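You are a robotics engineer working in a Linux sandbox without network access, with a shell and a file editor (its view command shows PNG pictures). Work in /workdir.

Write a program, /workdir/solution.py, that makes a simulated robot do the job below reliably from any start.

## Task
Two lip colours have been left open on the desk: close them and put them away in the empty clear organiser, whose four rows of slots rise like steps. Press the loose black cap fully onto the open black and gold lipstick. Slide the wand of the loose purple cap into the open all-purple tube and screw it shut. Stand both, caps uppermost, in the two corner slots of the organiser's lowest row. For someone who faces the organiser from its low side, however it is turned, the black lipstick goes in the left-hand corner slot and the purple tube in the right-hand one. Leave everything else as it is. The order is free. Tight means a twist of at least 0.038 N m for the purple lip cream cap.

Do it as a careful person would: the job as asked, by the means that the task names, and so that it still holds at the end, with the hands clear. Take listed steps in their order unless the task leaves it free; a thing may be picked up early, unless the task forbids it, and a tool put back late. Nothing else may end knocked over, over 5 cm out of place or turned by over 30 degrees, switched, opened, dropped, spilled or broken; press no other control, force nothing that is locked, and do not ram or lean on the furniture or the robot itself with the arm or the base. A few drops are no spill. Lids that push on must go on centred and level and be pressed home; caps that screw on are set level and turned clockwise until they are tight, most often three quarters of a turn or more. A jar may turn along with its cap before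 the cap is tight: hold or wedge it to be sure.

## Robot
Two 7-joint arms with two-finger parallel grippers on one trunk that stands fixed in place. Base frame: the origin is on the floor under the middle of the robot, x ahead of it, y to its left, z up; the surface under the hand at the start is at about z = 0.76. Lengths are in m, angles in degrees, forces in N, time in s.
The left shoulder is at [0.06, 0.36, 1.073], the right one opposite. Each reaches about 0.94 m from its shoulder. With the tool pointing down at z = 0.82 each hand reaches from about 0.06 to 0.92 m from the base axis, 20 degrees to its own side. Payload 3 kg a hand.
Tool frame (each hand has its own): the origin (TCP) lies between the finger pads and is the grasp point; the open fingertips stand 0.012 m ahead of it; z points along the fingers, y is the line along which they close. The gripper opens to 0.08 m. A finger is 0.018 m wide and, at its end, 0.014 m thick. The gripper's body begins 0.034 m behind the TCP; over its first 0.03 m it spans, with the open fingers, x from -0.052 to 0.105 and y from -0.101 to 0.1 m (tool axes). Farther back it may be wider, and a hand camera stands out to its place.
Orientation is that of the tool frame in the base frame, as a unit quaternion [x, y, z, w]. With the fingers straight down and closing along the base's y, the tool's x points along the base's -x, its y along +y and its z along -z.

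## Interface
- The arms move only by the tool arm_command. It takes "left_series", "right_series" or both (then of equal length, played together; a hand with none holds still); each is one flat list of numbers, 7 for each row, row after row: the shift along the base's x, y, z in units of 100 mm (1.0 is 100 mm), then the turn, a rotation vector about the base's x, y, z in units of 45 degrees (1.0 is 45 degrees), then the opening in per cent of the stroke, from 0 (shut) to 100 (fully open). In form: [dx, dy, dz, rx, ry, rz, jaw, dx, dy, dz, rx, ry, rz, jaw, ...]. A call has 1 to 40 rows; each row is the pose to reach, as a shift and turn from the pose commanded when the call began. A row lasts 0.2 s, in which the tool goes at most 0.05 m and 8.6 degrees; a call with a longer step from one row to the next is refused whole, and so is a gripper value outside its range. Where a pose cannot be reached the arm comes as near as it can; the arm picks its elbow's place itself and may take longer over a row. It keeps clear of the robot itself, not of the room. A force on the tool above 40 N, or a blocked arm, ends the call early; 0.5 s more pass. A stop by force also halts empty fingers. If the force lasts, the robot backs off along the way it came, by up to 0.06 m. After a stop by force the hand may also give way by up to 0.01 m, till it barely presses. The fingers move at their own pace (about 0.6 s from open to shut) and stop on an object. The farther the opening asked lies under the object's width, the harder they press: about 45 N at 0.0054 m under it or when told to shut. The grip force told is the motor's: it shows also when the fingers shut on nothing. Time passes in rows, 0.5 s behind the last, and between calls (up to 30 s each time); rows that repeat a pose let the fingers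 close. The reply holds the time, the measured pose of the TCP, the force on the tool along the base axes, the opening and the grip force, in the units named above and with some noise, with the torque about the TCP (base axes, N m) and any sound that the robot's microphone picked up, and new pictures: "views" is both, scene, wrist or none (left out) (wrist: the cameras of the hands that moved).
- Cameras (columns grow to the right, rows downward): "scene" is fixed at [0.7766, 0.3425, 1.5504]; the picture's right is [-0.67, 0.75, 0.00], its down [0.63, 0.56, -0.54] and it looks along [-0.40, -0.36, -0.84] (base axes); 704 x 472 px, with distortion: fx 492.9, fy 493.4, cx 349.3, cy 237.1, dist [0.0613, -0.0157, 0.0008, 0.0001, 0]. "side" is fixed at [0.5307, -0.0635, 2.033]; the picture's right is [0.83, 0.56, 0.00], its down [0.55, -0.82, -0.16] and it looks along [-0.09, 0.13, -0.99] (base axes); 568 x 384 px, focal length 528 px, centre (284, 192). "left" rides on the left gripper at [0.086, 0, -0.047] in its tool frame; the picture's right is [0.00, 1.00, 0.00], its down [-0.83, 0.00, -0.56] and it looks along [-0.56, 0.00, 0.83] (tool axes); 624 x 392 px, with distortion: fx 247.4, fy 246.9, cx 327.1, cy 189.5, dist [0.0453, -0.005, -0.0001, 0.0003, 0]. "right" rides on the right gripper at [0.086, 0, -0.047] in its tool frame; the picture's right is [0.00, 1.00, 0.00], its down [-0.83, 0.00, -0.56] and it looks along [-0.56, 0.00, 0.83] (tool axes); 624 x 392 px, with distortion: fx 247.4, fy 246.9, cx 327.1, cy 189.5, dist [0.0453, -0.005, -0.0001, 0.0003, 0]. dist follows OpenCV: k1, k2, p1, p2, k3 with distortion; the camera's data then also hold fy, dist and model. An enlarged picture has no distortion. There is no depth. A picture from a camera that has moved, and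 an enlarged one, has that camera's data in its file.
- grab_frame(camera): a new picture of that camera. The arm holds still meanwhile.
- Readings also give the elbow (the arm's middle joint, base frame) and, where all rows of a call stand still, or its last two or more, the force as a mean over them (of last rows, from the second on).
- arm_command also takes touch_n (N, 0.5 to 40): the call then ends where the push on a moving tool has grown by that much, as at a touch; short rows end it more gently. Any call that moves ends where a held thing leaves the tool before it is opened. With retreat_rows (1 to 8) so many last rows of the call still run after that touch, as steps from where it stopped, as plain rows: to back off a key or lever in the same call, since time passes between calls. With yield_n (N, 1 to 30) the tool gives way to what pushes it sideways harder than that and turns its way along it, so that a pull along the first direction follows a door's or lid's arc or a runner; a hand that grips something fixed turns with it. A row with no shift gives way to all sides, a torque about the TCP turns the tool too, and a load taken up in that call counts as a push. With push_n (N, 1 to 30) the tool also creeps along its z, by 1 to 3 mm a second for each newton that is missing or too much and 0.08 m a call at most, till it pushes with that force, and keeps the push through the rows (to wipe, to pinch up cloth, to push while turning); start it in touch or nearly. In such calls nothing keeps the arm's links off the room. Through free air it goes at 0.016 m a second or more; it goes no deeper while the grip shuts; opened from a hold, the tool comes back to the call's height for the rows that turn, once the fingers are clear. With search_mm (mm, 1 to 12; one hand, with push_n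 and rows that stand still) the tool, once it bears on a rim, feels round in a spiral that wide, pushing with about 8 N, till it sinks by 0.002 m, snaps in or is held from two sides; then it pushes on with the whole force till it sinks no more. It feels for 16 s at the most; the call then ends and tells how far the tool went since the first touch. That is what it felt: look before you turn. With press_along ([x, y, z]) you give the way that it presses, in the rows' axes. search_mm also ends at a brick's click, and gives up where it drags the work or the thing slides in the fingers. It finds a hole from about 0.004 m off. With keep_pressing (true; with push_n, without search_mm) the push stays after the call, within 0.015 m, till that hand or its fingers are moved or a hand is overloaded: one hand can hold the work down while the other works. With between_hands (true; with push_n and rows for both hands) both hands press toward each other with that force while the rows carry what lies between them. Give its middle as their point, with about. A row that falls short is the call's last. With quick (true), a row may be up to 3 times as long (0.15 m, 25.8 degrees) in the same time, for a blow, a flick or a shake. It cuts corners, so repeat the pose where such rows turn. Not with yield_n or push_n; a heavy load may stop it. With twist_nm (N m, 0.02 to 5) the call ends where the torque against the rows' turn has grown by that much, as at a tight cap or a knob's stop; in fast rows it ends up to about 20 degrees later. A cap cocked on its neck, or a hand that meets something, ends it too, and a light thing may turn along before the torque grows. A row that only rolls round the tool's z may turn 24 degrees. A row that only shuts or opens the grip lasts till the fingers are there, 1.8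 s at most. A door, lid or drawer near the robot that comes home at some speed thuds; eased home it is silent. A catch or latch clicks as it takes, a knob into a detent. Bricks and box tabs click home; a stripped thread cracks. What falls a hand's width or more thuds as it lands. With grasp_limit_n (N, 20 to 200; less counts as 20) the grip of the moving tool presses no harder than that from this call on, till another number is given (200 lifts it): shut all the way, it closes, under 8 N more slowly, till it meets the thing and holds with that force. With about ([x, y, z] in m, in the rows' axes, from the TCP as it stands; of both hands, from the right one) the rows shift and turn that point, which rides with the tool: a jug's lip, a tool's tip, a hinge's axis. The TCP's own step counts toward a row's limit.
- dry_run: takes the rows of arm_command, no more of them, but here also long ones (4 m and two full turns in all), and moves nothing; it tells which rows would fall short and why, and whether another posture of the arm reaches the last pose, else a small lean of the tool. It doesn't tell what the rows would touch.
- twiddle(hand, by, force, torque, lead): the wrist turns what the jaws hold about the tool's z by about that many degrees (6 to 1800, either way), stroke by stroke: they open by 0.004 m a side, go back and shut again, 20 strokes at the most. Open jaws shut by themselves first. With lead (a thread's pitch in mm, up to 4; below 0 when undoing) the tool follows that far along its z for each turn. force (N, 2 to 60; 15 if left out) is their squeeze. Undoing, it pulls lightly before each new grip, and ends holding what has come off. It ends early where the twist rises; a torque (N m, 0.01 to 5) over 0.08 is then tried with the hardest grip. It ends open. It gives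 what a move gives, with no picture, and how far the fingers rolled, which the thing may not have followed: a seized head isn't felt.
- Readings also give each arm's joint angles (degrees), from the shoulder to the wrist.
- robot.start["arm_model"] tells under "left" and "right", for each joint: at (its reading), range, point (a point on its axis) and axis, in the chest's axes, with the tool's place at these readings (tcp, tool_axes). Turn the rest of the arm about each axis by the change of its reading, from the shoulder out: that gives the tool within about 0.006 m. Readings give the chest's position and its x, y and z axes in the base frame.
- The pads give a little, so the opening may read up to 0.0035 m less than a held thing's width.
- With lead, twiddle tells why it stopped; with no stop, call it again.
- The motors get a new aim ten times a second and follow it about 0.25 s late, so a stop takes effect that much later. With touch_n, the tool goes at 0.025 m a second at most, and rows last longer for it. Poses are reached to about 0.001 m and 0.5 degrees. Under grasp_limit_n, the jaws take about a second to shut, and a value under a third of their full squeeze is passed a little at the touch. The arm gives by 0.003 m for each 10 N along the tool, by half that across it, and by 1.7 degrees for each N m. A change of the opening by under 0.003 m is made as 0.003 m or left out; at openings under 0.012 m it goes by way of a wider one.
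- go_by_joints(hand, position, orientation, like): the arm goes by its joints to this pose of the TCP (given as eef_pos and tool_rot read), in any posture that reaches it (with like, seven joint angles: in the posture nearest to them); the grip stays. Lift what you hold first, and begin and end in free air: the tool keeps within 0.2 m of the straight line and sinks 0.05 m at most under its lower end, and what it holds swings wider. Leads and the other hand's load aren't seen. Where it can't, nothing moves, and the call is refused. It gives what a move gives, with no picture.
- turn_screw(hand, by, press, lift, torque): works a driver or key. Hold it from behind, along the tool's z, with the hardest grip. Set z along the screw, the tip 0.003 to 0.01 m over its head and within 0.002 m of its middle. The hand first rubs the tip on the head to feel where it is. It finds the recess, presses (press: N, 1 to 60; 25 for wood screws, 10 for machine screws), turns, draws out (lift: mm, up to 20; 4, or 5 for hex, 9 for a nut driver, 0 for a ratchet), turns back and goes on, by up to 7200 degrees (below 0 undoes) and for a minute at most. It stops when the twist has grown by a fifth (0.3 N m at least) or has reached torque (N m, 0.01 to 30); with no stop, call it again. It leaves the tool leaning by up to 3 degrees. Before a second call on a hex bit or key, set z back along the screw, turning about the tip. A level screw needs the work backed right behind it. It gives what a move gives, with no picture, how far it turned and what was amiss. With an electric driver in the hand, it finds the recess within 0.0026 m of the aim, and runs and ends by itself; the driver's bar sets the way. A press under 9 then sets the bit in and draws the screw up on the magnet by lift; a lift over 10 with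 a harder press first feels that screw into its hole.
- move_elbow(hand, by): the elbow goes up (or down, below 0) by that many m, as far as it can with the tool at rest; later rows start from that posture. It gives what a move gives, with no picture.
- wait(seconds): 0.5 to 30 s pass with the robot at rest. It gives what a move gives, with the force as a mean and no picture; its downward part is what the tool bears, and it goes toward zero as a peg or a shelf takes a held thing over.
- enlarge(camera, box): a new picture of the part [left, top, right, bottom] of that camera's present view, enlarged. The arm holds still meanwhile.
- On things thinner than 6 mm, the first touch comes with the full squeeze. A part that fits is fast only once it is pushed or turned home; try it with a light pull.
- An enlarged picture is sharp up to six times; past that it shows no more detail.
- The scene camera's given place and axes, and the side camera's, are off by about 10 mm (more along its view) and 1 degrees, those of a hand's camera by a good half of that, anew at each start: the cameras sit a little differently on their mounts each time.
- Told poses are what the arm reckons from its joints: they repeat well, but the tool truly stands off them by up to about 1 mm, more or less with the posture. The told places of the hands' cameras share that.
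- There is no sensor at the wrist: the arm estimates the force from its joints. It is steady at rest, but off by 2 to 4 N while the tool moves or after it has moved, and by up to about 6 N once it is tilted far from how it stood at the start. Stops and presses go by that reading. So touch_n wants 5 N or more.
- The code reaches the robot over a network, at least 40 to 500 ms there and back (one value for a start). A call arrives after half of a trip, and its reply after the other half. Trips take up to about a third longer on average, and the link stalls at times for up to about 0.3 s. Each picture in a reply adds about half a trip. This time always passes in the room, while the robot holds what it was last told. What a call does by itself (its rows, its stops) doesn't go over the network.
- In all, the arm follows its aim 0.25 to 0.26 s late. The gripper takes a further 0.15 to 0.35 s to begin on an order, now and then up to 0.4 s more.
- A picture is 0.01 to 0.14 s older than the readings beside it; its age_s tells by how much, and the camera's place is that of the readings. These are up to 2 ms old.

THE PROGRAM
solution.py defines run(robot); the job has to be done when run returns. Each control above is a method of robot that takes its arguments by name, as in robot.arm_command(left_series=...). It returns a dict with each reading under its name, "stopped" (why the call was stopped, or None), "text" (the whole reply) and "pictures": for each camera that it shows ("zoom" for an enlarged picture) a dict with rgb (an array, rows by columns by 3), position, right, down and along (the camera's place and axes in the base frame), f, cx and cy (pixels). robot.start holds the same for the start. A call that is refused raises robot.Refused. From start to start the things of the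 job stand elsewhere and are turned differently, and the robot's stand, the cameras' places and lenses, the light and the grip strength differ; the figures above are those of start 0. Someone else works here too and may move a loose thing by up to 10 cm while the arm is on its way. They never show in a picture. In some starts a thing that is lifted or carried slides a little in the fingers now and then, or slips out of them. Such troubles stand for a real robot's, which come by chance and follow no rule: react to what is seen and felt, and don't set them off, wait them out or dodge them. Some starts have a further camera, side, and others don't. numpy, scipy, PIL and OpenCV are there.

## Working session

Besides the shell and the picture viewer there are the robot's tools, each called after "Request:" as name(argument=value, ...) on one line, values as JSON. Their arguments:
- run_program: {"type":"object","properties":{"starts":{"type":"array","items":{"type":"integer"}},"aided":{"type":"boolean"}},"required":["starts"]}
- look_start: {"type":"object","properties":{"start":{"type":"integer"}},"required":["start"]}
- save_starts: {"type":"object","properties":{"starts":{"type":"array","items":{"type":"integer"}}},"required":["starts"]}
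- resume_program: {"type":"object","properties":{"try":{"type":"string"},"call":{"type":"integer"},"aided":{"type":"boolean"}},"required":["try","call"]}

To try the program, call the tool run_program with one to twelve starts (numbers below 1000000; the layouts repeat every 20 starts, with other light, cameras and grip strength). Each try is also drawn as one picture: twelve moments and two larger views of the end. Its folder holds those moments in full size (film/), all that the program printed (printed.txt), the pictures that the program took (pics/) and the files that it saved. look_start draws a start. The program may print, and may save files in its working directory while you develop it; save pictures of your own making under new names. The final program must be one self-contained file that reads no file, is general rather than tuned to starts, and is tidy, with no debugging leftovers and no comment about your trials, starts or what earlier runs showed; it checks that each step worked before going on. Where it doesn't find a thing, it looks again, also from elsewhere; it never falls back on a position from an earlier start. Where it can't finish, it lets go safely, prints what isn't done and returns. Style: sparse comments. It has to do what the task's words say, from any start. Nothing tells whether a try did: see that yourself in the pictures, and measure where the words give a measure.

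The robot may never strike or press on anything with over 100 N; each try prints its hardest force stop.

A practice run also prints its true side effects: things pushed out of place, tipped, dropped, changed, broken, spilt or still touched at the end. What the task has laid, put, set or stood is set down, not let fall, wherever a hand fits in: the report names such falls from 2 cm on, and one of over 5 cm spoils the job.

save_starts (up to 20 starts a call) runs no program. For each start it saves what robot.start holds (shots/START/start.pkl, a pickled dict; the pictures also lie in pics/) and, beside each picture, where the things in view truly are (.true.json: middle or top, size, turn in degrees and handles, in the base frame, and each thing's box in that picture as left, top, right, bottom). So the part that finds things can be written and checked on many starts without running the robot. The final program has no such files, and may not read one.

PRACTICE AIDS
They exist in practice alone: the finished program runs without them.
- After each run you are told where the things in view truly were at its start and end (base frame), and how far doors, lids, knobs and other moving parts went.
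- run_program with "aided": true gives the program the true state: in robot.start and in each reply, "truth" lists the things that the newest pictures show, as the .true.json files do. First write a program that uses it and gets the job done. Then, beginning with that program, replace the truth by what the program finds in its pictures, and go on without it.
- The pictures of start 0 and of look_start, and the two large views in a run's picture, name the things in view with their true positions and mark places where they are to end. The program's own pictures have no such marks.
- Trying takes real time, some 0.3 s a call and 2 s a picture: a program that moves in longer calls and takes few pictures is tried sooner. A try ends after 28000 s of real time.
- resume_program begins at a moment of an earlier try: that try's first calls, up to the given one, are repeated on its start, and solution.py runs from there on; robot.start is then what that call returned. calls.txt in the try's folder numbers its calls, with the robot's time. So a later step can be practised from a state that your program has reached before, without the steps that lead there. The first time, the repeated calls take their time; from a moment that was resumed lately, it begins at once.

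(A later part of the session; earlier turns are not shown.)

Request:
run_program(starts=[1,2,4,6,15,18], aided=true)

```text
start 1: the program ran to its end; ended at 151 s after 108 calls; force stops 0; side effects: none; picture: runs/007_start1/film.png
truly, at the start (base frame, m): black lipstick middle [0.548, 0.164, 0.773], turned -66.0 degrees; front row first slot top [0.603, 0.043, 0.763], turned -90.0 degrees; purple lip cream middle [0.437, -0.12, 0.768], turned -90.0 degrees; front row sixth slot top [0.603, -0.082, 0.763], turned -90.0 degrees; highlighter middle [0.644, 0.252, 0.767], turned 92.0 degrees; black lipstick sleeve middle [0.548, 0.164, 0.8], turned to -0.0 degrees (shut 0.0, open 360.0); highlighter middle [0.65, 0.226, 0.767], turned 87.0 degrees; black lipstick bullet middle [0.548, 0.164, 0.799], slid to -0.0 (shut 0.0, open 0.011); sponge middle [0.57, 0.37, 0.773]; green highlighter cap middle [0.69, 0.253, 0.767], turned 92.0 degrees; highlighter middle [0.656, 0.2, 0.767], turned 82.0 degrees; pink highlighter cap middle [0.696, 0.223, 0.767], turned 87.0 degrees; yellow highlighter cap middle [0.701, 0.193, 0.767], turned 82.0 degrees; small white dish middle [0.73, 0.37, 0.775], turned -90.0 degrees; black lipstick cap middle [0.45, 0.18, 0.784], turned -90.0 degrees; white earphone case lid middle [0.8, 0.175, 0.781], turned to -0.0 degrees (shut 0.0, open 115.0)
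truly, at the end (base frame, m): black lipstick middle [0.548, 0.164, 0.773], turned -66.0 degrees; front row first slot top [0.603, 0.043, 0.763], turned -90.0 degrees; purple lip cream middle [0.437, -0.12, 0.768], turned -90.0 degrees; front row sixth slot top [0.603, -0.082, 0.763], turned -90.0 degrees; clear lipstick organiser middle [0.64, -0.02, 0.791], turned -90.0 degrees; crusted cream lip oil cap middle [0.709, -0.265, 0.768], turned 81.0 degrees; crusted white lip tint cap middle [0.711, -0.284, 0.766], turned 82.0 degrees; crusted cream lip oil middle [0.733, -0.269, 0.768], turned 81.0 degrees; sponge middle [0.57, 0.37, 0.773]; long red black-cap lip gloss cap middle [0.715, -0.308, 0.768], turned 83.0 degrees; crusted white lip tint middle [0.737, -0.288, 0.766], turned 82.0 degrees; black lipstick cap middle [0.45, 0.18, 0.784], turned -90.0 degrees; black lipstick sleeve middle [0.548, 0.164, 0.8], turned to -0.0 degrees (shut 0.0, open 360.0); black lipstick bullet middle [0.548, 0.164, 0.799], slid to -0.0 (shut 0.0, open 0.011); short pink black-cap lip gloss cap middle [0.698, -0.322, 0.768], turned 83.0 degrees; long red black-cap lip gloss middle [0.74, -0.311, 0.768], turned 83.0 degrees
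truly, parts that move: black lipstick sleeve turns from 0 (shut) to 360 (open) degrees: -0 at the start, -0 to -0 on the way, -0 at the end; black lipstick bullet slides from 0 (shut) to 11 (open) mm: -0 at the start, -0 to -0 on the way, -0 at the end; white earphone case lid turns from 0 (shut) to 115 (open) degrees: -0 at the start, -0 to -0 on the way, -0 at the end
left travel [0.5  0.18 1.02] [ 23.   5.  -4. 118.   8.  81.  16.] 56
left travel [0.42 0.2  1.  ] [ 25.   6.  -7. 122.  13.  96.  13.] 52
right travel [ 0.5  -0.18  1.02] [ 23.   5.  -4. 118.   8.  81.  16.] 56
right travel [ 0.42 -0.2   1.  ] [ 25.   6.  -7. 122.  13.  96.  13.] 52
right travel [ 0.45 -0.36  1.04] [  3. -26.  -3. 150.  -2.  56.   1.] 24
left travel [0.44  0.18  0.908] [ 10.  -5.  15. 152.   2.  32.  24.] 22
left travel [0.45  0.209 0.904] [  8.  -5.  12. 154.  26.  29. -92.] 20
left travel [0.459 0.182 0.908] [   8.   -2.   16.  149.    1.   33. -147.] 25
left travel [0.436 0.155 0.904] [  7.  -3.  24. 150. -20.  34. 108.] 11
left travel [0.466 0.164 0.905] [  6.   9.  22. 132. -11.  59. -10.] 42
left travel [0.538 0.164 0.91 ] [  7.   9.  15. 134.  -4.  37.  25.] 40
left travel [0.548 0.193 0.906] [ 14.   9.   3. 136.  20.  33. -90.] 38
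left travel [0.557 0.166 0.91 ] [  -5.   13.   26.  130.   -9.   39. -142.] 44
left travel [0.534 0.139 0.906] [ 51.  11. -24. 133. -12.  37.  98.] 21
left travel [0.564 0.148 0.907] [  5.  24.  22. 111. -16.  67. -10.] 63
left travel [ 0.58  -0.02   0.998] [ 20.  21.  18. 102.  -8.  58.  41.] 72
left travel [0.64  0.04  0.998] [ 28.  24.   1.  97.  -1.  59. -61.] 75
left travel [ 0.641 -0.021  1.008] [ 37.  47.  -5.  54.  -0.  98. -12.] 48
left travel [ 0.713 -0.007  0.992] [  20.   47.   15.   61.   -8.   78. -138.] 52
left travel [0.45 0.36 1.04] [  3. -26.  -3. 150.  -2.  56.   1.] 24
right travel [ 0.445 -0.22   0.89 ] [ 26.  10.  -9. 133.  11.  66.  10.] 41
right travel [ 0.407 -0.23   0.892] [  9. -10.  13. 161.   5.  28. -73.] 13
right travel [ 0.416 -0.222  0.892] [  15.   -8.    7.  159.    2.   28. -150.] 15
right travel [ 0.41  -0.226  0.892] [  3.  -8.  17. 158.  23.  33.  60.] 16
right travel [ 0.407 -0.182  0.89 ] [  9.   2.  27. 145. -31.  56. -31.] 29
right travel [ 0.475 -0.12   0.89 ] [ 34.  19.  -8. 120.  16.  70.  16.] 54
right travel [ 0.437 -0.13   0.892] [  7.   1.  25. 149.  -1.  31. -58.] 25
right travel [ 0.446 -0.122  0.892] [   7.    3.   24.  146.   -2.   31. -137.] 28
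right travel [ 0.44  -0.126  0.892] [ 24.   2.   6. 147.  18.  32.  74.] 27
right travel [ 0.437 -0.082  0.89 ] [ 12.  17.  32. 127. -33.  66. -24.] 47
right travel [ 0.58  -0.02   0.998] [ 17.  17.  18. 108.  -6.  56.  37.] 66
right travel [ 0.64  -0.08   0.998] [ -1.  23.  30. 102. -13.  59. -56.] 72

start 2: the program ran to its end; ended at 163 s after 104 calls; force stops 0; side effects: none; picture: runs/007_start2/film.png
truly, at the start (base frame, m): black lipstick middle [0.613, 0.146, 0.773], turned 16.0 degrees; front row first slot top [0.703, 0.143, 0.763], turned -90.0 degrees; purple lip cream middle [0.537, -0.02, 0.768], turned -90.0 degrees; front row sixth slot top [0.703, 0.018, 0.763], turned -90.0 degrees; black lipstick cap middle [0.55, 0.28, 0.784], turned -90.0 degrees; highlighter middle [0.744, 0.352, 0.767], turned 92.0 degrees; sponge middle [0.67, 0.47, 0.773]; highlighter middle [0.75, 0.326, 0.767], turned 87.0 degrees; black lipstick sleeve middle [0.613, 0.146, 0.8], turned to -0.0 degrees (shut 0.0, open 360.0); highlighter middle [0.756, 0.3, 0.767], turned 82.0 degrees; black lipstick bullet middle [0.613, 0.146, 0.799], slid to -0.0 (shut 0.0, open 0.011); green highlighter cap middle [0.79, 0.353, 0.767], turned 92.0 degrees; purple lip cream cap middle [0.507, -0.12, 0.768], turned -90.0 degrees; pink highlighter cap middle [0.796, 0.323, 0.767], turned 87.0 degrees; yellow highlighter cap middle [0.801, 0.293, 0.767], turned 82.0 degrees; small white dish middle [0.83, 0.47, 0.775], turned -90.0 degrees
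truly, at the end (base frame, m): black lipstick middle [0.613, 0.146, 0.773], turned 16.0 degrees; front row first slot top [0.703, 0.143, 0.763], turned -90.0 degrees; purple lip cream middle [0.537, -0.02, 0.768], turned -90.0 degrees; front row sixth slot top [0.703, 0.018, 0.763], turned -90.0 degrees; clear lipstick organiser middle [0.74, 0.08, 0.791], turned -90.0 degrees; black lipstick sleeve middle [0.613, 0.146, 0.8], turned to -0.0 degrees (shut 0.0, open 360.0); black lipstick bullet middle [0.613, 0.146, 0.799], slid to -0.0 (shut 0.0, open 0.011); crusted cream lip oil cap middle [0.809, -0.165, 0.768], turned 81.0 degrees; black lipstick cap middle [0.55, 0.28, 0.784], turned -90.0 degrees; crusted white lip tint cap middle [0.811, -0.184, 0.766], turned 82.0 degrees; crusted cream lip oil middle [0.833, -0.169, 0.768], turned 81.0 degrees; long red black-cap lip gloss cap middle [0.815, -0.208, 0.768], turned 83.0 degrees; crusted white lip tint middle [0.837, -0.188, 0.766], turned 82.0 degrees; short pink black-cap lip gloss cap middle [0.798, -0.222, 0.768], turned 83.0 degrees; long red black-cap lip gloss middle [0.84, -0.211, 0.768], turned 83.0 degrees; pink-cap lip gloss cap middle [0.784, -0.24, 0.767], turned 86.0 degrees
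truly, parts that move: black lipstick sleeve turns from 0 (shut) to 360 (open) degrees: -0 at the start, -0 to -0 on the way, -0 at the end; black lipstick bullet slides from 0 (shut) to 11 (open) mm: -0 at the start, -0 to -0 on the way, -0 at the end; white earphone case lid turns from 0 (shut) to 115 (open) degrees: -0 at the start, -0 to -0 on the way, -0 at the end
left travel [0.5  0.18 1.02] [ 23.   5.  -4. 118.   8.  81.  16.] 56
left travel [0.42 0.2  1.  ] [ 25.   6.  -7. 122.  13.  96.  13.] 52
right travel [ 0.5  -0.18  1.02] [ 23.   5.  -4. 118.   8.  81.  16.] 56
right travel [ 0.42 -0.2   1.  ] [ 25.   6.  -7. 122.  13.  96.  13.] 52
right travel [ 0.45 -0.36  1.04] [  3. -26.  -3. 150.  -2.  56.   1.] 24
left travel [0.54  0.28  0.908] [ -0.   5.   9. 140.  -1.  35.  10.] 34
left travel [0.55  0.309 0.904] [   5.    6.   -1.  139.   21.   36. -103.] 35
left travel [0.559 0.282 0.908] [ -12.    8.   21.  136.   -5.   36. -158.] 38
left travel [0.536 0.255 0.904] [ 26.   5. -12. 141. -20.  32.  91.] 28
left travel [0.566 0.264 0.905] [ -2.  17.  17. 120. -17.  62. -20.] 54
left travel [0.603 0.146 0.91 ] [  7.  19.  15. 120.  -7.  42.  26.] 54
left travel [0.613 0.175 0.906] [ 16.  18.   1. 122.  19.  38. -88.] 52
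left travel [0.622 0.148 0.91 ] [  -7.   24.   29.  115.  -16.   45. -139.] 59
left travel [0.599 0.121 0.906] [ 61.  24. -36. 119.   2.  41.  86.] 33
left travel [0.629 0.13  0.907] [ 19.  33.   6.  94. -10.  72. -16.] 66
left travel [0.68  0.08  0.998] [23. 27.  1. 92. -1. 61. 25.] 72
left travel [0.74  0.14  0.998] [ 21.  34.  -4.  81.   3.  65. -73.] 65
left travel [0.741 0.079 1.008] [ 26.  71.  -9.  12.   1. 115. -23.] -1
it found no way there; nothing moved
left travel [0.813 0.093 0.992] [  18.   71.    5.   17.   -3.   96. -150.] -1
it found no way there; nothing moved
left travel [0.45 0.36 1.04] [ -3. -26.   3. 150.   1.  56.  -1.] 24
right travel [ 0.545 -0.12   0.89 ] [ 34.  29. -13. 105.  17.  77.  13.] 69
right travel [ 0.507 -0.13   0.892] [ -2.  11.  28. 137.  -9.  34. -56.] 37
right travel [ 0.516 -0.122  0.892] [  -0.   12.   27.  134.  -10.   35. -135.] 40
right travel [ 0.51  -0.126  0.892] [ 32.  10.  -6. 135.  19.  37.  71.] 39
right travel [ 0.507 -0.082  0.89 ] [ 11.  25.  30. 116. -37.  69. -27.] 58
right travel [ 0.575 -0.02   0.89 ] [26. 40.  4. 85. 12. 82. 25.] 59
right travel [ 0.537 -0.03   0.892] [  2.  23.  33. 120. -19.  41. -42.] 54
right travel [ 0.546 -0.022  0.892] [   6.   25.   30.  118.  -18.   42. -123.] 56
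right travel [ 0.54  -0.026  0.892] [ 48.  21. -15. 119.  24.  42.  76.] 43
right travel [0.537 0.018 0.89 ] [ 45.  35.  -0.  94. -22.  74. -35.] 64
right travel [0.68  0.08  0.998] [35. 45.  1. 62. -1. 73. 36.] 54
right travel [0.74  0.02  0.998] [ 31.  51.  -3.  51.   2.  78. -62.] 45

start 4: the program ran to its end; ended at 191 s after 104 calls; force stops 0; side effects: none; picture: runs/007_start4/film.png
truly, at the start (base frame, m): black lipstick middle [0.593, 0.252, 0.773], turned 131.0 degrees; front row first slot top [0.703, 0.093, 0.763], turned -90.0 degrees; purple lip cream middle [0.537, -0.07, 0.768], turned -90.0 degrees; front row sixth slot top [0.703, -0.032, 0.763], turned -90.0 degrees; purple lip cream cap middle [0.507, -0.17, 0.768], turned -90.0 degrees; black lipstick cap middle [0.55, 0.23, 0.784], turned -90.0 degrees; black lipstick sleeve middle [0.593, 0.252, 0.8], turned to -0.0 degrees (shut 0.0, open 360.0); pink-cap lip gloss cap middle [0.784, -0.29, 0.767], turned 86.0 degrees; black lipstick bullet middle [0.593, 0.252, 0.799], slid to -0.0 (shut 0.0, open 0.011); flower-cap lip gloss cap middle [0.75, -0.377, 0.767], turned 16.0 degrees; frosted-cap lip tint cap middle [0.803, -0.308, 0.769], turned 86.0 degrees; short pink black-cap lip gloss cap middle [0.798, -0.272, 0.768], turned 83.0 degrees; long red black-cap lip gloss cap middle [0.815, -0.258, 0.768], turned 83.0 degrees; crusted white lip tint cap middle [0.811, -0.234, 0.766], turned 82.0 degrees; coral and pink lip tint middle [0.77, -0.385, 0.768], turned -161.0 degrees; flower-cap lip gloss middle [0.756, -0.398, 0.767], turned 16.0 degrees
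truly, at the end (base frame, m): black lipstick middle [0.593, 0.252, 0.773], turned 131.0 degrees; front row first slot top [0.703, 0.093, 0.763], turned -90.0 degrees; purple lip cream middle [0.537, -0.07, 0.768], turned -90.0 degrees; front row sixth slot top [0.703, -0.032, 0.763], turned -90.0 degrees; clear lipstick organiser middle [0.74, 0.03, 0.791], turned -90.0 degrees; crusted cream lip oil cap middle [0.809, -0.215, 0.768], turned 81.0 degrees; crusted white lip tint cap middle [0.811, -0.234, 0.766], turned 82.0 degrees; crusted cream lip oil middle [0.833, -0.219, 0.768], turned 81.0 degrees; black lipstick sleeve middle [0.593, 0.252, 0.8], turned to -0.0 degrees (shut 0.0, open 360.0); black lipstick bullet middle [0.593, 0.252, 0.799], slid to -0.0 (shut 0.0, open 0.011); black lipstick cap middle [0.55, 0.23, 0.784], turned -90.0 degrees; long red black-cap lip gloss cap middle [0.815, -0.258, 0.768], turned 83.0 degrees; crusted white lip tint middle [0.837, -0.238, 0.766], turned 82.0 degrees; short pink black-cap lip gloss cap middle [0.798, -0.272, 0.768], turned 83.0 degrees; long red black-cap lip gloss middle [0.84, -0.261, 0.768], turned 83.0 degrees; pink-cap lip gloss cap middle [0.784, -0.29, 0.767], turned 86.0 degrees
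truly, parts that move: black lipstick sleeve turns from 0 (shut) to 360 (open) degrees: -0 at the start, -0 to -0 on the way, -0 at the end; black lipstick bullet slides from 0 (shut) to 11 (open) mm: -0 at the start, -0 to -0 on the way, -0 at the end; white earphone case lid turns from 0 (shut) to 115 (open) degrees: -0 at the start, -0 to -0 on the way, -0 at the end
left travel [0.5  0.18 1.02] [ 23.   5.  -4. 118.   8.  81.  16.] 56
left travel [0.42 0.2  1.  ] [ 25.   6.  -7. 122.  13.  96.  13.] 52
right travel [ 0.5  -0.18  1.02] [ 23.   5.  -4. 118.   8.  81.  16.] 56
right travel [ 0.42 -0.2   1.  ] [ 24.   6.  -7. 122.  13.  96.  13.] 52
right travel [ 0.45 -0.36  1.04] [  3. -26.  -3. 150.  -2.  56.   1.] 24
left travel [0.54  0.23  0.908] [  3.   7.  12. 138.  -2.  36.  17.] 36
left travel [0.55  0.259 0.904] [  9.   7.   1. 138.  21.  35. -97.] 36
left travel [0.559 0.232 0.908] [ -10.   10.   24.  134.   -7.   37. -151.] 40
left travel [0.536 0.205 0.904] [ 37.   7. -17. 138. -18.  34.  95.] 24
left travel [0.566 0.214 0.905] [  1.  20.  19. 117. -17.  64. -15.] 57
left travel [0.583 0.252 0.91 ] [  0.  12.  11. 130.  -4.  38.  14.] 44
left travel [0.593 0.281 0.906] [  8.  12.  -1. 130.  20.  38. -99.] 44
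left travel [0.602 0.254 0.91 ] [ -15.   16.   26.  126.  -11.   40. -152.] 48
left travel [0.579 0.227 0.906] [ 42.  13. -25. 132. -11.  34.  86.] 33
left travel [0.609 0.236 0.907] [ -1.  25.  18. 109. -18.  67. -18.] 65
left travel [0.68  0.03  0.998] [27. 31.  1. 85. -1. 64. 28.] 68
left travel [0.74  0.09  0.998] [ 24.  37.  -4.  75.   2.  68. -70.] 62
left travel [0.741 0.029 1.008] [ 31.  55.  -8.  42.   0. 100. -20.] -1
it found no way there; nothing moved
left travel [0.813 0.043 0.992] [  21.   71.    5.   17.   -2.   96. -147.] -1
it found no way there; nothing moved
left travel [0.45 0.36 1.04] [  3. -26.  -3. 150.  -2.  56.   1.] 24
right travel [ 0.545 -0.17   0.89 ] [ 31.  26. -14. 109.  15.  75.   9.] 65
right travel [ 0.507 -0.18   0.892] [ -3.   7.  24. 141.  -5.  33. -64.] 33
right travel [ 0.516 -0.172  0.892] [  -3.    9.   25.  139.   -7.   34. -143.] 35
right travel [ 0.51  -0.176  0.892] [ 25.   8.  -4. 138.  18.  37.  66.] 36
right travel [ 0.507 -0.132  0.89 ] [  7.  20.  28. 123. -37.  65. -31.] 51
right travel [ 0.575 -0.07   0.89 ] [23. 36.  3. 92. 11. 80. 21.] 63
right travel [ 0.537 -0.08   0.892] [ -1.  19.  31. 126. -15.  39. -49.] 48
right travel [ 0.546 -0.072  0.892] [   2.   20.   29.  124.  -15.   40. -129.] 50
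right travel [ 0.54  -0.076  0.892] [ 41.  17. -12. 125.  21.  40.  73.] 46
right travel [ 0.537 -0.032  0.89 ] [ 41.  29.  -0. 104. -24.  69. -36.] 70
right travel [0.68  0.03  0.998] [31. 37.  1. 75. -1. 68. 32.] 62
right travel [ 0.74  -0.03   0.998] [ 28.  43.  -3.  65.   2.  72. -65.] 56

start 6: the program ran to its end; ended at 167 s after 108 calls; force stops 0; side effects: none; picture: runs/007_start6/film.png
truly, at the start (base frame, m): black lipstick middle [0.349, 0.114, 0.773], turned -45.0 degrees; front row first slot top [0.603, 0.092, 0.763], turned -90.0 degrees; purple lip cream middle [0.437, -0.07, 0.768], turned -90.0 degrees; front row sixth slot top [0.602, -0.033, 0.763], turned -90.0 degrees; highlighter middle [0.65, 0.276, 0.767], turned 87.0 degrees; highlighter middle [0.645, 0.302, 0.767], turned 92.0 degrees; highlighter middle [0.656, 0.25, 0.767], turned 82.0 degrees; black lipstick cap middle [0.45, 0.23, 0.784], turned -90.0 degrees; green highlighter cap middle [0.69, 0.303, 0.767], turned 92.0 degrees; pink highlighter cap middle [0.696, 0.273, 0.767], turned 87.0 degrees; yellow highlighter cap middle [0.701, 0.243, 0.767], turned 82.0 degrees; sponge middle [0.57, 0.42, 0.773]; crusted cream lip oil cap middle [0.709, -0.215, 0.768], turned 81.0 degrees; crusted white lip tint cap middle [0.711, -0.234, 0.766], turned 82.0 degrees; long red black-cap lip gloss cap middle [0.715, -0.258, 0.768], turned 83.0 degrees; short pink black-cap lip gloss cap middle [0.697, -0.273, 0.768], turned 83.0 degrees
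truly, at the end (base frame, m): black lipstick middle [0.349, 0.114, 0.773], turned -45.0 degrees; front row first slot top [0.603, 0.092, 0.763], turned -90.0 degrees; purple lip cream middle [0.437, -0.07, 0.768], turned -90.0 degrees; front row sixth slot top [0.602, -0.033, 0.763], turned -90.0 degrees; clear lipstick organiser middle [0.64, 0.03, 0.791], turned -90.0 degrees; crusted cream lip oil cap middle [0.709, -0.215, 0.768], turned 81.0 degrees; black lipstick cap middle [0.45, 0.23, 0.784], turned -90.0 degrees; crusted white lip tint cap middle [0.711, -0.234, 0.766], turned 82.0 degrees; crusted cream lip oil middle [0.733, -0.219, 0.768], turned 81.0 degrees; sponge middle [0.57, 0.42, 0.773]; long red black-cap lip gloss cap middle [0.715, -0.258, 0.768], turned 83.0 degrees; crusted white lip tint middle [0.736, -0.238, 0.766], turned 82.0 degrees; short pink black-cap lip gloss cap middle [0.697, -0.273, 0.768], turned 83.0 degrees; long red black-cap lip gloss middle [0.74, -0.261, 0.768], turned 83.0 degrees; pink-cap lip gloss cap middle [0.684, -0.29, 0.767], turned 86.0 degrees; short pink black-cap lip gloss middle [0.722, -0.276, 0.768], turned 83.0 degrees
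truly, parts that move: black lipstick sleeve turns from 0 (shut) to 360 (open) degrees: -0 at the start, -0 to -0 on the way, -0 at the end; black lipstick bullet slides from 0 (shut) to 11 (open) mm: -0 at the start, -0 to -0 on the way, -0 at the end; white earphone case lid turns from 0 (shut) to 115 (open) degrees: -0 at the start, -0 to -0 on the way, -0 at the end
left travel [0.5  0.18 1.02] [ 23.   5.  -4. 118.   8.  81.  16.] 56
left travel [0.42 0.2  1.  ] [ 25.   6.  -7. 122.  13.  96.  13.] 52
right travel [ 0.5  -0.18  1.02] [ 23.   5.  -4. 118.   8.  81.  16.] 56
right travel [ 0.42 -0.2   1.  ] [ 25.   6.  -7. 122.  13.  96.  13.] 52
right travel [ 0.45 -0.36  1.04] [  3. -26.  -3. 150.  -2.  56.   1.] 24
left travel [0.44  0.23  0.908] [  8.  -8.  11. 156.   3.  32.  17.] 18
left travel [0.45  0.259 0.904] [  5.  -7.   8. 156.  26.  31. -99.] 18
left travel [0.459 0.232 0.908] [   9.   -5.    9.  152.    1.   32. -153.] 22
left travel [0.436 0.205 0.904] [ -9.  -7.  34. 155. -15.  31.  99.] 19
left travel [0.466 0.214 0.905] [  3.   6.  19. 136. -11.  57. -15.] 38
left travel [0.339 0.114 0.91 ] [ 15. -14.  29. 161.  13.  33.  32.] 13
left travel [0.349 0.143 0.906] [ 11. -17.  29. 165.  40.  28. -86.] 9
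left travel [0.358 0.116 0.91 ] [  21.  -11.   19.  158.    7.   32. -136.] 16
left travel [0.335 0.089 0.906] [-25. -32.  80. 155.  31.  41.  87.] 19
left travel [0.365 0.098 0.907] [ 14.   2.  27. 141.  -3.  57.  -2.] 33
left travel [0.58  0.03  0.998] [ 16.  16.  18. 109.  -6.  56.  36.] 65
left travel [0.64  0.09  0.998] [ -2.  22.  30. 103. -13.  58. -57.] 71
left travel [0.641 0.029 1.008] [ 35.  39.  -6.  68.  -2.  92. -15.] 60
left travel [0.713 0.043 0.992] [  15.   41.   16.   71.   -7.   74. -141.] 58
left travel [0.45 0.36 1.04] [ -3. -26.   3. 150.   1.  56.  -1.] 24
right travel [ 0.445 -0.17   0.89 ] [ 29.  12.  -8. 130.  13.  67.  13.] 44
right travel [ 0.407 -0.18   0.892] [ 12.  -7.  16. 158.   4.  29. -65.] 16
right travel [ 0.416 -0.172  0.892] [  13.   -5.   15.  156.    3.   29. -144.] 18
right travel [ 0.41  -0.176  0.892] [  7.  -6.  20. 156.  23.  32.  67.] 18
right travel [ 0.407 -0.132  0.89 ] [ 11.   8.  31. 139. -30.  60. -27.] 35
right travel [ 0.475 -0.07   0.89 ] [ 37.  22.  -8. 115.  18.  71.  19.] 59
right travel [ 0.437 -0.08   0.892] [  6.   6.  30. 143.  -5.  32. -50.] 31
right travel [ 0.446 -0.072  0.892] [   8.    7.   28.  141.   -6.   33. -129.] 33
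right travel [ 0.44  -0.076  0.892] [ 33.   5.   2. 142.  18.  33.  80.] 32
right travel [ 0.437 -0.032  0.89 ] [ 16.  23.  34. 119. -33.  71. -21.] 55
right travel [0.58  0.03  0.998] [ 21.  22.  18. 100.  -8.  59.  42.] 74
right travel [ 0.64  -0.03   0.998] [ 29.  24.   1.  96.  -1.  60. -60.] 75

start 15: the program ran to its end; ended at 194 s after 108 calls; force stops 0; side effects: none; picture: runs/007_start15/film.png
truly, at the start (base frame, m): black lipstick middle [0.566, 0.187, 0.773], turned -34.0 degrees; front row first slot top [0.653, 0.142, 0.763], turned -90.0 degrees; purple lip cream middle [0.487, -0.02, 0.768], turned -90.0 degrees; front row sixth slot top [0.653, 0.017, 0.763], turned -90.0 degrees; black lipstick sleeve middle [0.566, 0.187, 0.8], turned to -0.0 degrees (shut 0.0, open 360.0); black lipstick bullet middle [0.566, 0.187, 0.799], slid to -0.0 (shut 0.0, open 0.011); black lipstick cap middle [0.5, 0.28, 0.784], turned -90.0 degrees; highlighter middle [0.7, 0.326, 0.767], turned 87.0 degrees; highlighter middle [0.695, 0.352, 0.767], turned 92.0 degrees; highlighter middle [0.706, 0.3, 0.767], turned 82.0 degrees; purple lip cream cap middle [0.457, -0.12, 0.768], turned -90.0 degrees; pink highlighter cap middle [0.746, 0.323, 0.767], turned 87.0 degrees; green highlighter cap middle [0.74, 0.353, 0.767], turned 92.0 degrees; sponge middle [0.62, 0.47, 0.773]; yellow highlighter cap middle [0.751, 0.293, 0.767], turned 82.0 degrees; pink-cap lip gloss cap middle [0.734, -0.24, 0.767], turned 86.0 degrees
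truly, at the end (base frame, m): black lipstick middle [0.566, 0.187, 0.773], turned -34.0 degrees; front row first slot top [0.653, 0.142, 0.763], turned -90.0 degrees; purple lip cream middle [0.487, -0.02, 0.768], turned -90.0 degrees; front row sixth slot top [0.653, 0.017, 0.763], turned -90.0 degrees; clear lipstick organiser middle [0.69, 0.08, 0.791], turned -90.0 degrees; black lipstick sleeve middle [0.566, 0.187, 0.8], turned to -0.0 degrees (shut 0.0, open 360.0); black lipstick bullet middle [0.566, 0.187, 0.799], slid to -0.0 (shut 0.0, open 0.011); black lipstick cap middle [0.5, 0.28, 0.784], turned -90.0 degrees; crusted cream lip oil cap middle [0.759, -0.165, 0.768], turned 81.0 degrees; crusted white lip tint cap middle [0.761, -0.184, 0.766], turned 82.0 degrees; crusted cream lip oil middle [0.783, -0.169, 0.768], turned 81.0 degrees; long red black-cap lip gloss cap middle [0.765, -0.208, 0.768], turned 83.0 degrees; crusted white lip tint middle [0.786, -0.188, 0.766], turned 82.0 degrees; short pink black-cap lip gloss cap middle [0.748, -0.223, 0.768], turned 83.0 degrees; long red black-cap lip gloss middle [0.79, -0.211, 0.768], turned 83.0 degrees; pink-cap lip gloss cap middle [0.734, -0.24, 0.767], turned 86.0 degrees
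truly, parts that move: black lipstick sleeve turns from 0 (shut) to 360 (open) degrees: -0 at the start, -0 to -0 on the way, -0 at the end; black lipstick bullet slides from 0 (shut) to 11 (open) mm: -0 at the start, -0 to -0 on the way, -0 at the end; white earphone case lid turns from 0 (shut) to 115 (open) degrees: -0 at the start, -0 to -0 on the way, -0 at the end
left travel [0.5  0.18 1.02] [ 23.   5.  -4. 118.   8.  81.  16.] 56
left travel [0.42 0.2  1.  ] [ 25.   6.  -7. 122.  13.  96.  13.] 52
right travel [ 0.5  -0.18  1.02] [ 23.   5.  -4. 118.   8.  81.  16.] 56
right travel [ 0.42 -0.2   1.  ] [ 25.   6.  -7. 122.  13.  96.  13.] 52
right travel [ 0.45 -0.36  1.04] [  3. -26.  -3. 150.  -2.  56.   1.] 24
left travel [0.49  0.28  0.908] [  3.  -2.   8. 149.   1.  33.  10.] 25
left travel [0.5   0.309 0.904] [  -1.   -1.    6.  148.   22.   34. -104.] 26
left travel [0.509 0.282 0.908] [   4.    1.    6.  146.   -0.   34. -160.] 28
left travel [0.486 0.255 0.904] [  6.  -2.   9. 150. -23.  31.  95.] 24
left travel [0.516 0.264 0.905] [ -1.  10.  16. 130. -15.  58. -20.] 44
left travel [0.556 0.187 0.91 ] [  5.  11.  14. 132.  -4.  38.  22.] 42
left travel [0.566 0.216 0.906] [ 12.  10.   2. 134.  20.  35. -92.] 40
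left travel [0.575 0.189 0.91 ] [  -8.   14.   26.  128.  -10.   39. -145.] 46
left travel [0.552 0.162 0.906] [ 50.  12. -26. 132. -11.  36.  94.] 25
left travel [0.582 0.171 0.907] [  3.  25.  21. 109. -17.  67. -12.] 65
left travel [0.63  0.08  0.998] [ 12.  20.  16. 104.  -6.  57.  30.] 70
left travel [0.69  0.14  0.998] [ 21.  24.  -2.  96.   1.  60. -71.] 75
left travel [0.691 0.079 1.008] [ 31.  45.  -9.  59.  -1.  95. -21.] 53
left travel [0.763 0.093 0.992] [  12.   48.   15.   58.   -8.   79. -146.] 51
left travel [0.45 0.36 1.04] [  3. -26.  -3. 150.  -2.  56.   1.] 24
right travel [ 0.495 -0.12   0.89 ] [ 34.  22. -10. 116.  16.  72.  15.] 58
right travel [ 0.457 -0.13   0.892] [  4.   4.  26. 145.  -3.  31. -58.] 29
right travel [ 0.466 -0.122  0.892] [   4.    6.   25.  143.   -4.   32. -136.] 31
right travel [ 0.46  -0.126  0.892] [ 27.   4.   2. 144.  18.  34.  74.] 30
right travel [ 0.457 -0.082  0.89 ] [ 12.  19.  32. 124. -34.  67. -25.] 50
right travel [ 0.525 -0.02   0.89 ] [27. 32.  6. 98. 13. 76. 26.] 67
right travel [ 0.487 -0.03   0.892] [  4.  17.  33. 129. -15.  38. -42.] 45
right travel [ 0.496 -0.022  0.892] [   8.   18.   30.  126.  -15.   38. -122.] 48
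right travel [ 0.49  -0.026  0.892] [ 48.  15. -11. 128.  21.  38.  80.] 39
right travel [0.487 0.018 0.89 ] [ 45.  30.   3. 103. -22.  72. -30.] 69
right travel [0.63  0.08  0.998] [36. 35.  2. 79. -1. 66. 38.] 64
right travel [0.69  0.02  0.998] [ 32.  38.  -1.  73.   1.  68. -59.] 61

start 18: the program ran to its end; ended at 145 s after 104 calls; force stops 0; side effects: none; picture: runs/007_start18/film.png
truly, at the start (base frame, m): black lipstick middle [0.429, 0.051, 0.773], turned -176.0 degrees; front row first slot top [0.653, 0.042, 0.763], turned -90.0 degrees; purple lip cream middle [0.487, -0.12, 0.768], turned -90.0 degrees; front row sixth slot top [0.652, -0.083, 0.763], turned -90.0 degrees; purple lip cream cap middle [0.457, -0.22, 0.768], turned -90.0 degrees; black lipstick cap middle [0.5, 0.18, 0.784], turned -90.0 degrees; highlighter middle [0.706, 0.2, 0.767], turned 82.0 degrees; highlighter middle [0.7, 0.226, 0.767], turned 87.0 degrees; highlighter middle [0.695, 0.252, 0.767], turned 92.0 degrees; pink highlighter cap middle [0.746, 0.223, 0.767], turned 87.0 degrees; yellow highlighter cap middle [0.751, 0.193, 0.767], turned 82.0 degrees; green highlighter cap middle [0.74, 0.253, 0.767], turned 92.0 degrees; black lipstick sleeve middle [0.429, 0.051, 0.8], turned to -0.0 degrees (shut 0.0, open 360.0); black lipstick bullet middle [0.429, 0.051, 0.799], slid to -0.0 (shut 0.0, open 0.011); sponge middle [0.62, 0.37, 0.773]; clear lipstick organiser middle [0.69, -0.02, 0.791], turned -90.0 degrees
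truly, at the end (base frame, m): black lipstick middle [0.429, 0.051, 0.773], turned -176.0 degrees; front row first slot top [0.653, 0.042, 0.763], turned -90.0 degrees; purple lip cream middle [0.487, -0.12, 0.768], turned -90.0 degrees; front row sixth slot top [0.652, -0.083, 0.763], turned -90.0 degrees; clear lipstick organiser middle [0.69, -0.02, 0.791], turned -90.0 degrees; crusted cream lip oil cap middle [0.759, -0.265, 0.768], turned 81.0 degrees; crusted white lip tint cap middle [0.761, -0.284, 0.766], turned 82.0 degrees; crusted cream lip oil middle [0.783, -0.269, 0.768], turned 81.0 degrees; long red black-cap lip gloss cap middle [0.765, -0.308, 0.768], turned 83.0 degrees; crusted white lip tint middle [0.786, -0.288, 0.766], turned 82.0 degrees; black lipstick cap middle [0.5, 0.18, 0.784], turned -90.0 degrees; short pink black-cap lip gloss cap middle [0.747, -0.323, 0.768], turned 83.0 degrees; sponge middle [0.62, 0.37, 0.773]; long red black-cap lip gloss middle [0.79, -0.311, 0.768], turned 83.0 degrees; short pink black-cap lip gloss middle [0.772, -0.326, 0.768], turned 83.0 degrees; black lipstick sleeve middle [0.429, 0.051, 0.8], turned to -0.0 degrees (shut 0.0, open 360.0)
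truly, parts that move: black lipstick sleeve turns from 0 (shut) to 360 (open) degrees: -0 at the start, -0 to -0 on the way, -0 at the end; black lipstick bullet slides from 0 (shut) to 11 (open) mm: -0 at the start, -0 to -0 on the way, -0 at the end; white earphone case lid turns from 0 (shut) to 115 (open) degrees: -0 at the start, -0 to -0 on the way, -0 at the end
left travel [0.5  0.18 1.02] [ 23.   5.  -4. 118.   8.  81.  16.] 56
left travel [0.42 0.2  1.  ] [ 25.   6.  -7. 122.  13.  96.  13.] 52
right travel [ 0.5  -0.18  1.02] [ 23.   5.  -4. 118.   8.  81.  16.] 56
right travel [ 0.42 -0.2   1.  ] [ 25.   6.  -7. 122.  13.  96.  13.] 52
right travel [ 0.45 -0.36  1.04] [  3. -26.  -3. 150.  -2.  56.   1.] 24
left travel [0.49  0.18  0.908] [  8.   2.  15. 144.  -1.  34.  23.] 30
left travel [0.5   0.209 0.904] [ 12.   2.   6. 146.  22.  31. -92.] 28
left travel [0.509 0.182 0.908] [  -1.    5.   22.  140.   -3.   35. -146.] 34
left travel [0.486 0.155 0.904] [ 32.   4.  -5. 142. -21.  35. 105.] 14
left travel [0.516 0.164 0.905] [  4.  16.  22. 123. -14.  62. -10.] 51
left travel [0.419 0.051 0.91 ] [ 19.   3.  22. 142.  -2.  35.  42.] 32
left travel [0.429 0.08  0.906] [ 21.   1.  16. 148.  22.  26. -73.] 26
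left travel [0.438 0.053 0.91 ] [  11.    6.   28.  139.   -4.   36. -128.] 35
left travel [0.415 0.026 0.906] [ -35.   60.   88.  131.  -73.   81. -207.] 2
left travel [0.445 0.035 0.907] [ 14.  18.  28. 120. -10.  64.   3.] 54
left travel [ 0.63  -0.02   0.998] [31. 28.  3. 91. -2. 62. 35.] 71
left travel [0.69  0.04  0.998] [ 28.  32.  -1.  84.   1.  64. -64.] 67
left travel [ 0.691 -0.021  1.008] [ 34.  67.  -7.  20.   1. 113. -15.] -1
it found no way there; nothing moved
left travel [ 0.763 -0.007  0.992] [  26.   71.    6.   17.   -3.   96. -142.] -1
it found no way there; nothing moved
left travel [0.45 0.36 1.04] [  3. -26.  -3. 150.  -2.  56.   1.] 24
right travel [ 0.495 -0.22   0.89 ] [ 27.  17. -13. 123.  11.  70.   7.] 51
right travel [ 0.457 -0.23   0.892] [  3.  -3.  15. 153.   1.  30. -73.] 21
right travel [ 0.466 -0.222  0.892] [   4.   -1.   15.  151.    0.   30. -152.] 23
right travel [ 0.46  -0.226  0.892] [  6.  -1.  11. 150.  18.  35.  62.] 24
right travel [ 0.457 -0.182  0.89 ] [  6.   9.  27. 137. -35.  58. -32.] 37
right travel [ 0.525 -0.12   0.89 ] [ 34.  26. -12. 109.  17.  74.  14.] 65
right travel [ 0.487 -0.13   0.892] [  0.   8.  27. 140.  -7.  33. -57.] 34
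right travel [ 0.496 -0.122  0.892] [   1.   10.   27.  138.   -8.   34. -136.] 36
right travel [ 0.49  -0.126  0.892] [ 30.   8.  -3. 138.  18.  36.  72.] 36
right travel [ 0.487 -0.082  0.89 ] [ 11.  22.  31. 119. -36.  68. -26.] 55
right travel [ 0.63  -0.02   0.998] [28. 24.  3. 97. -2. 59. 32.] 75
right travel [ 0.69  -0.08   0.998] [ 25.  28.  -2.  89.   1.  62. -67.] 71
```

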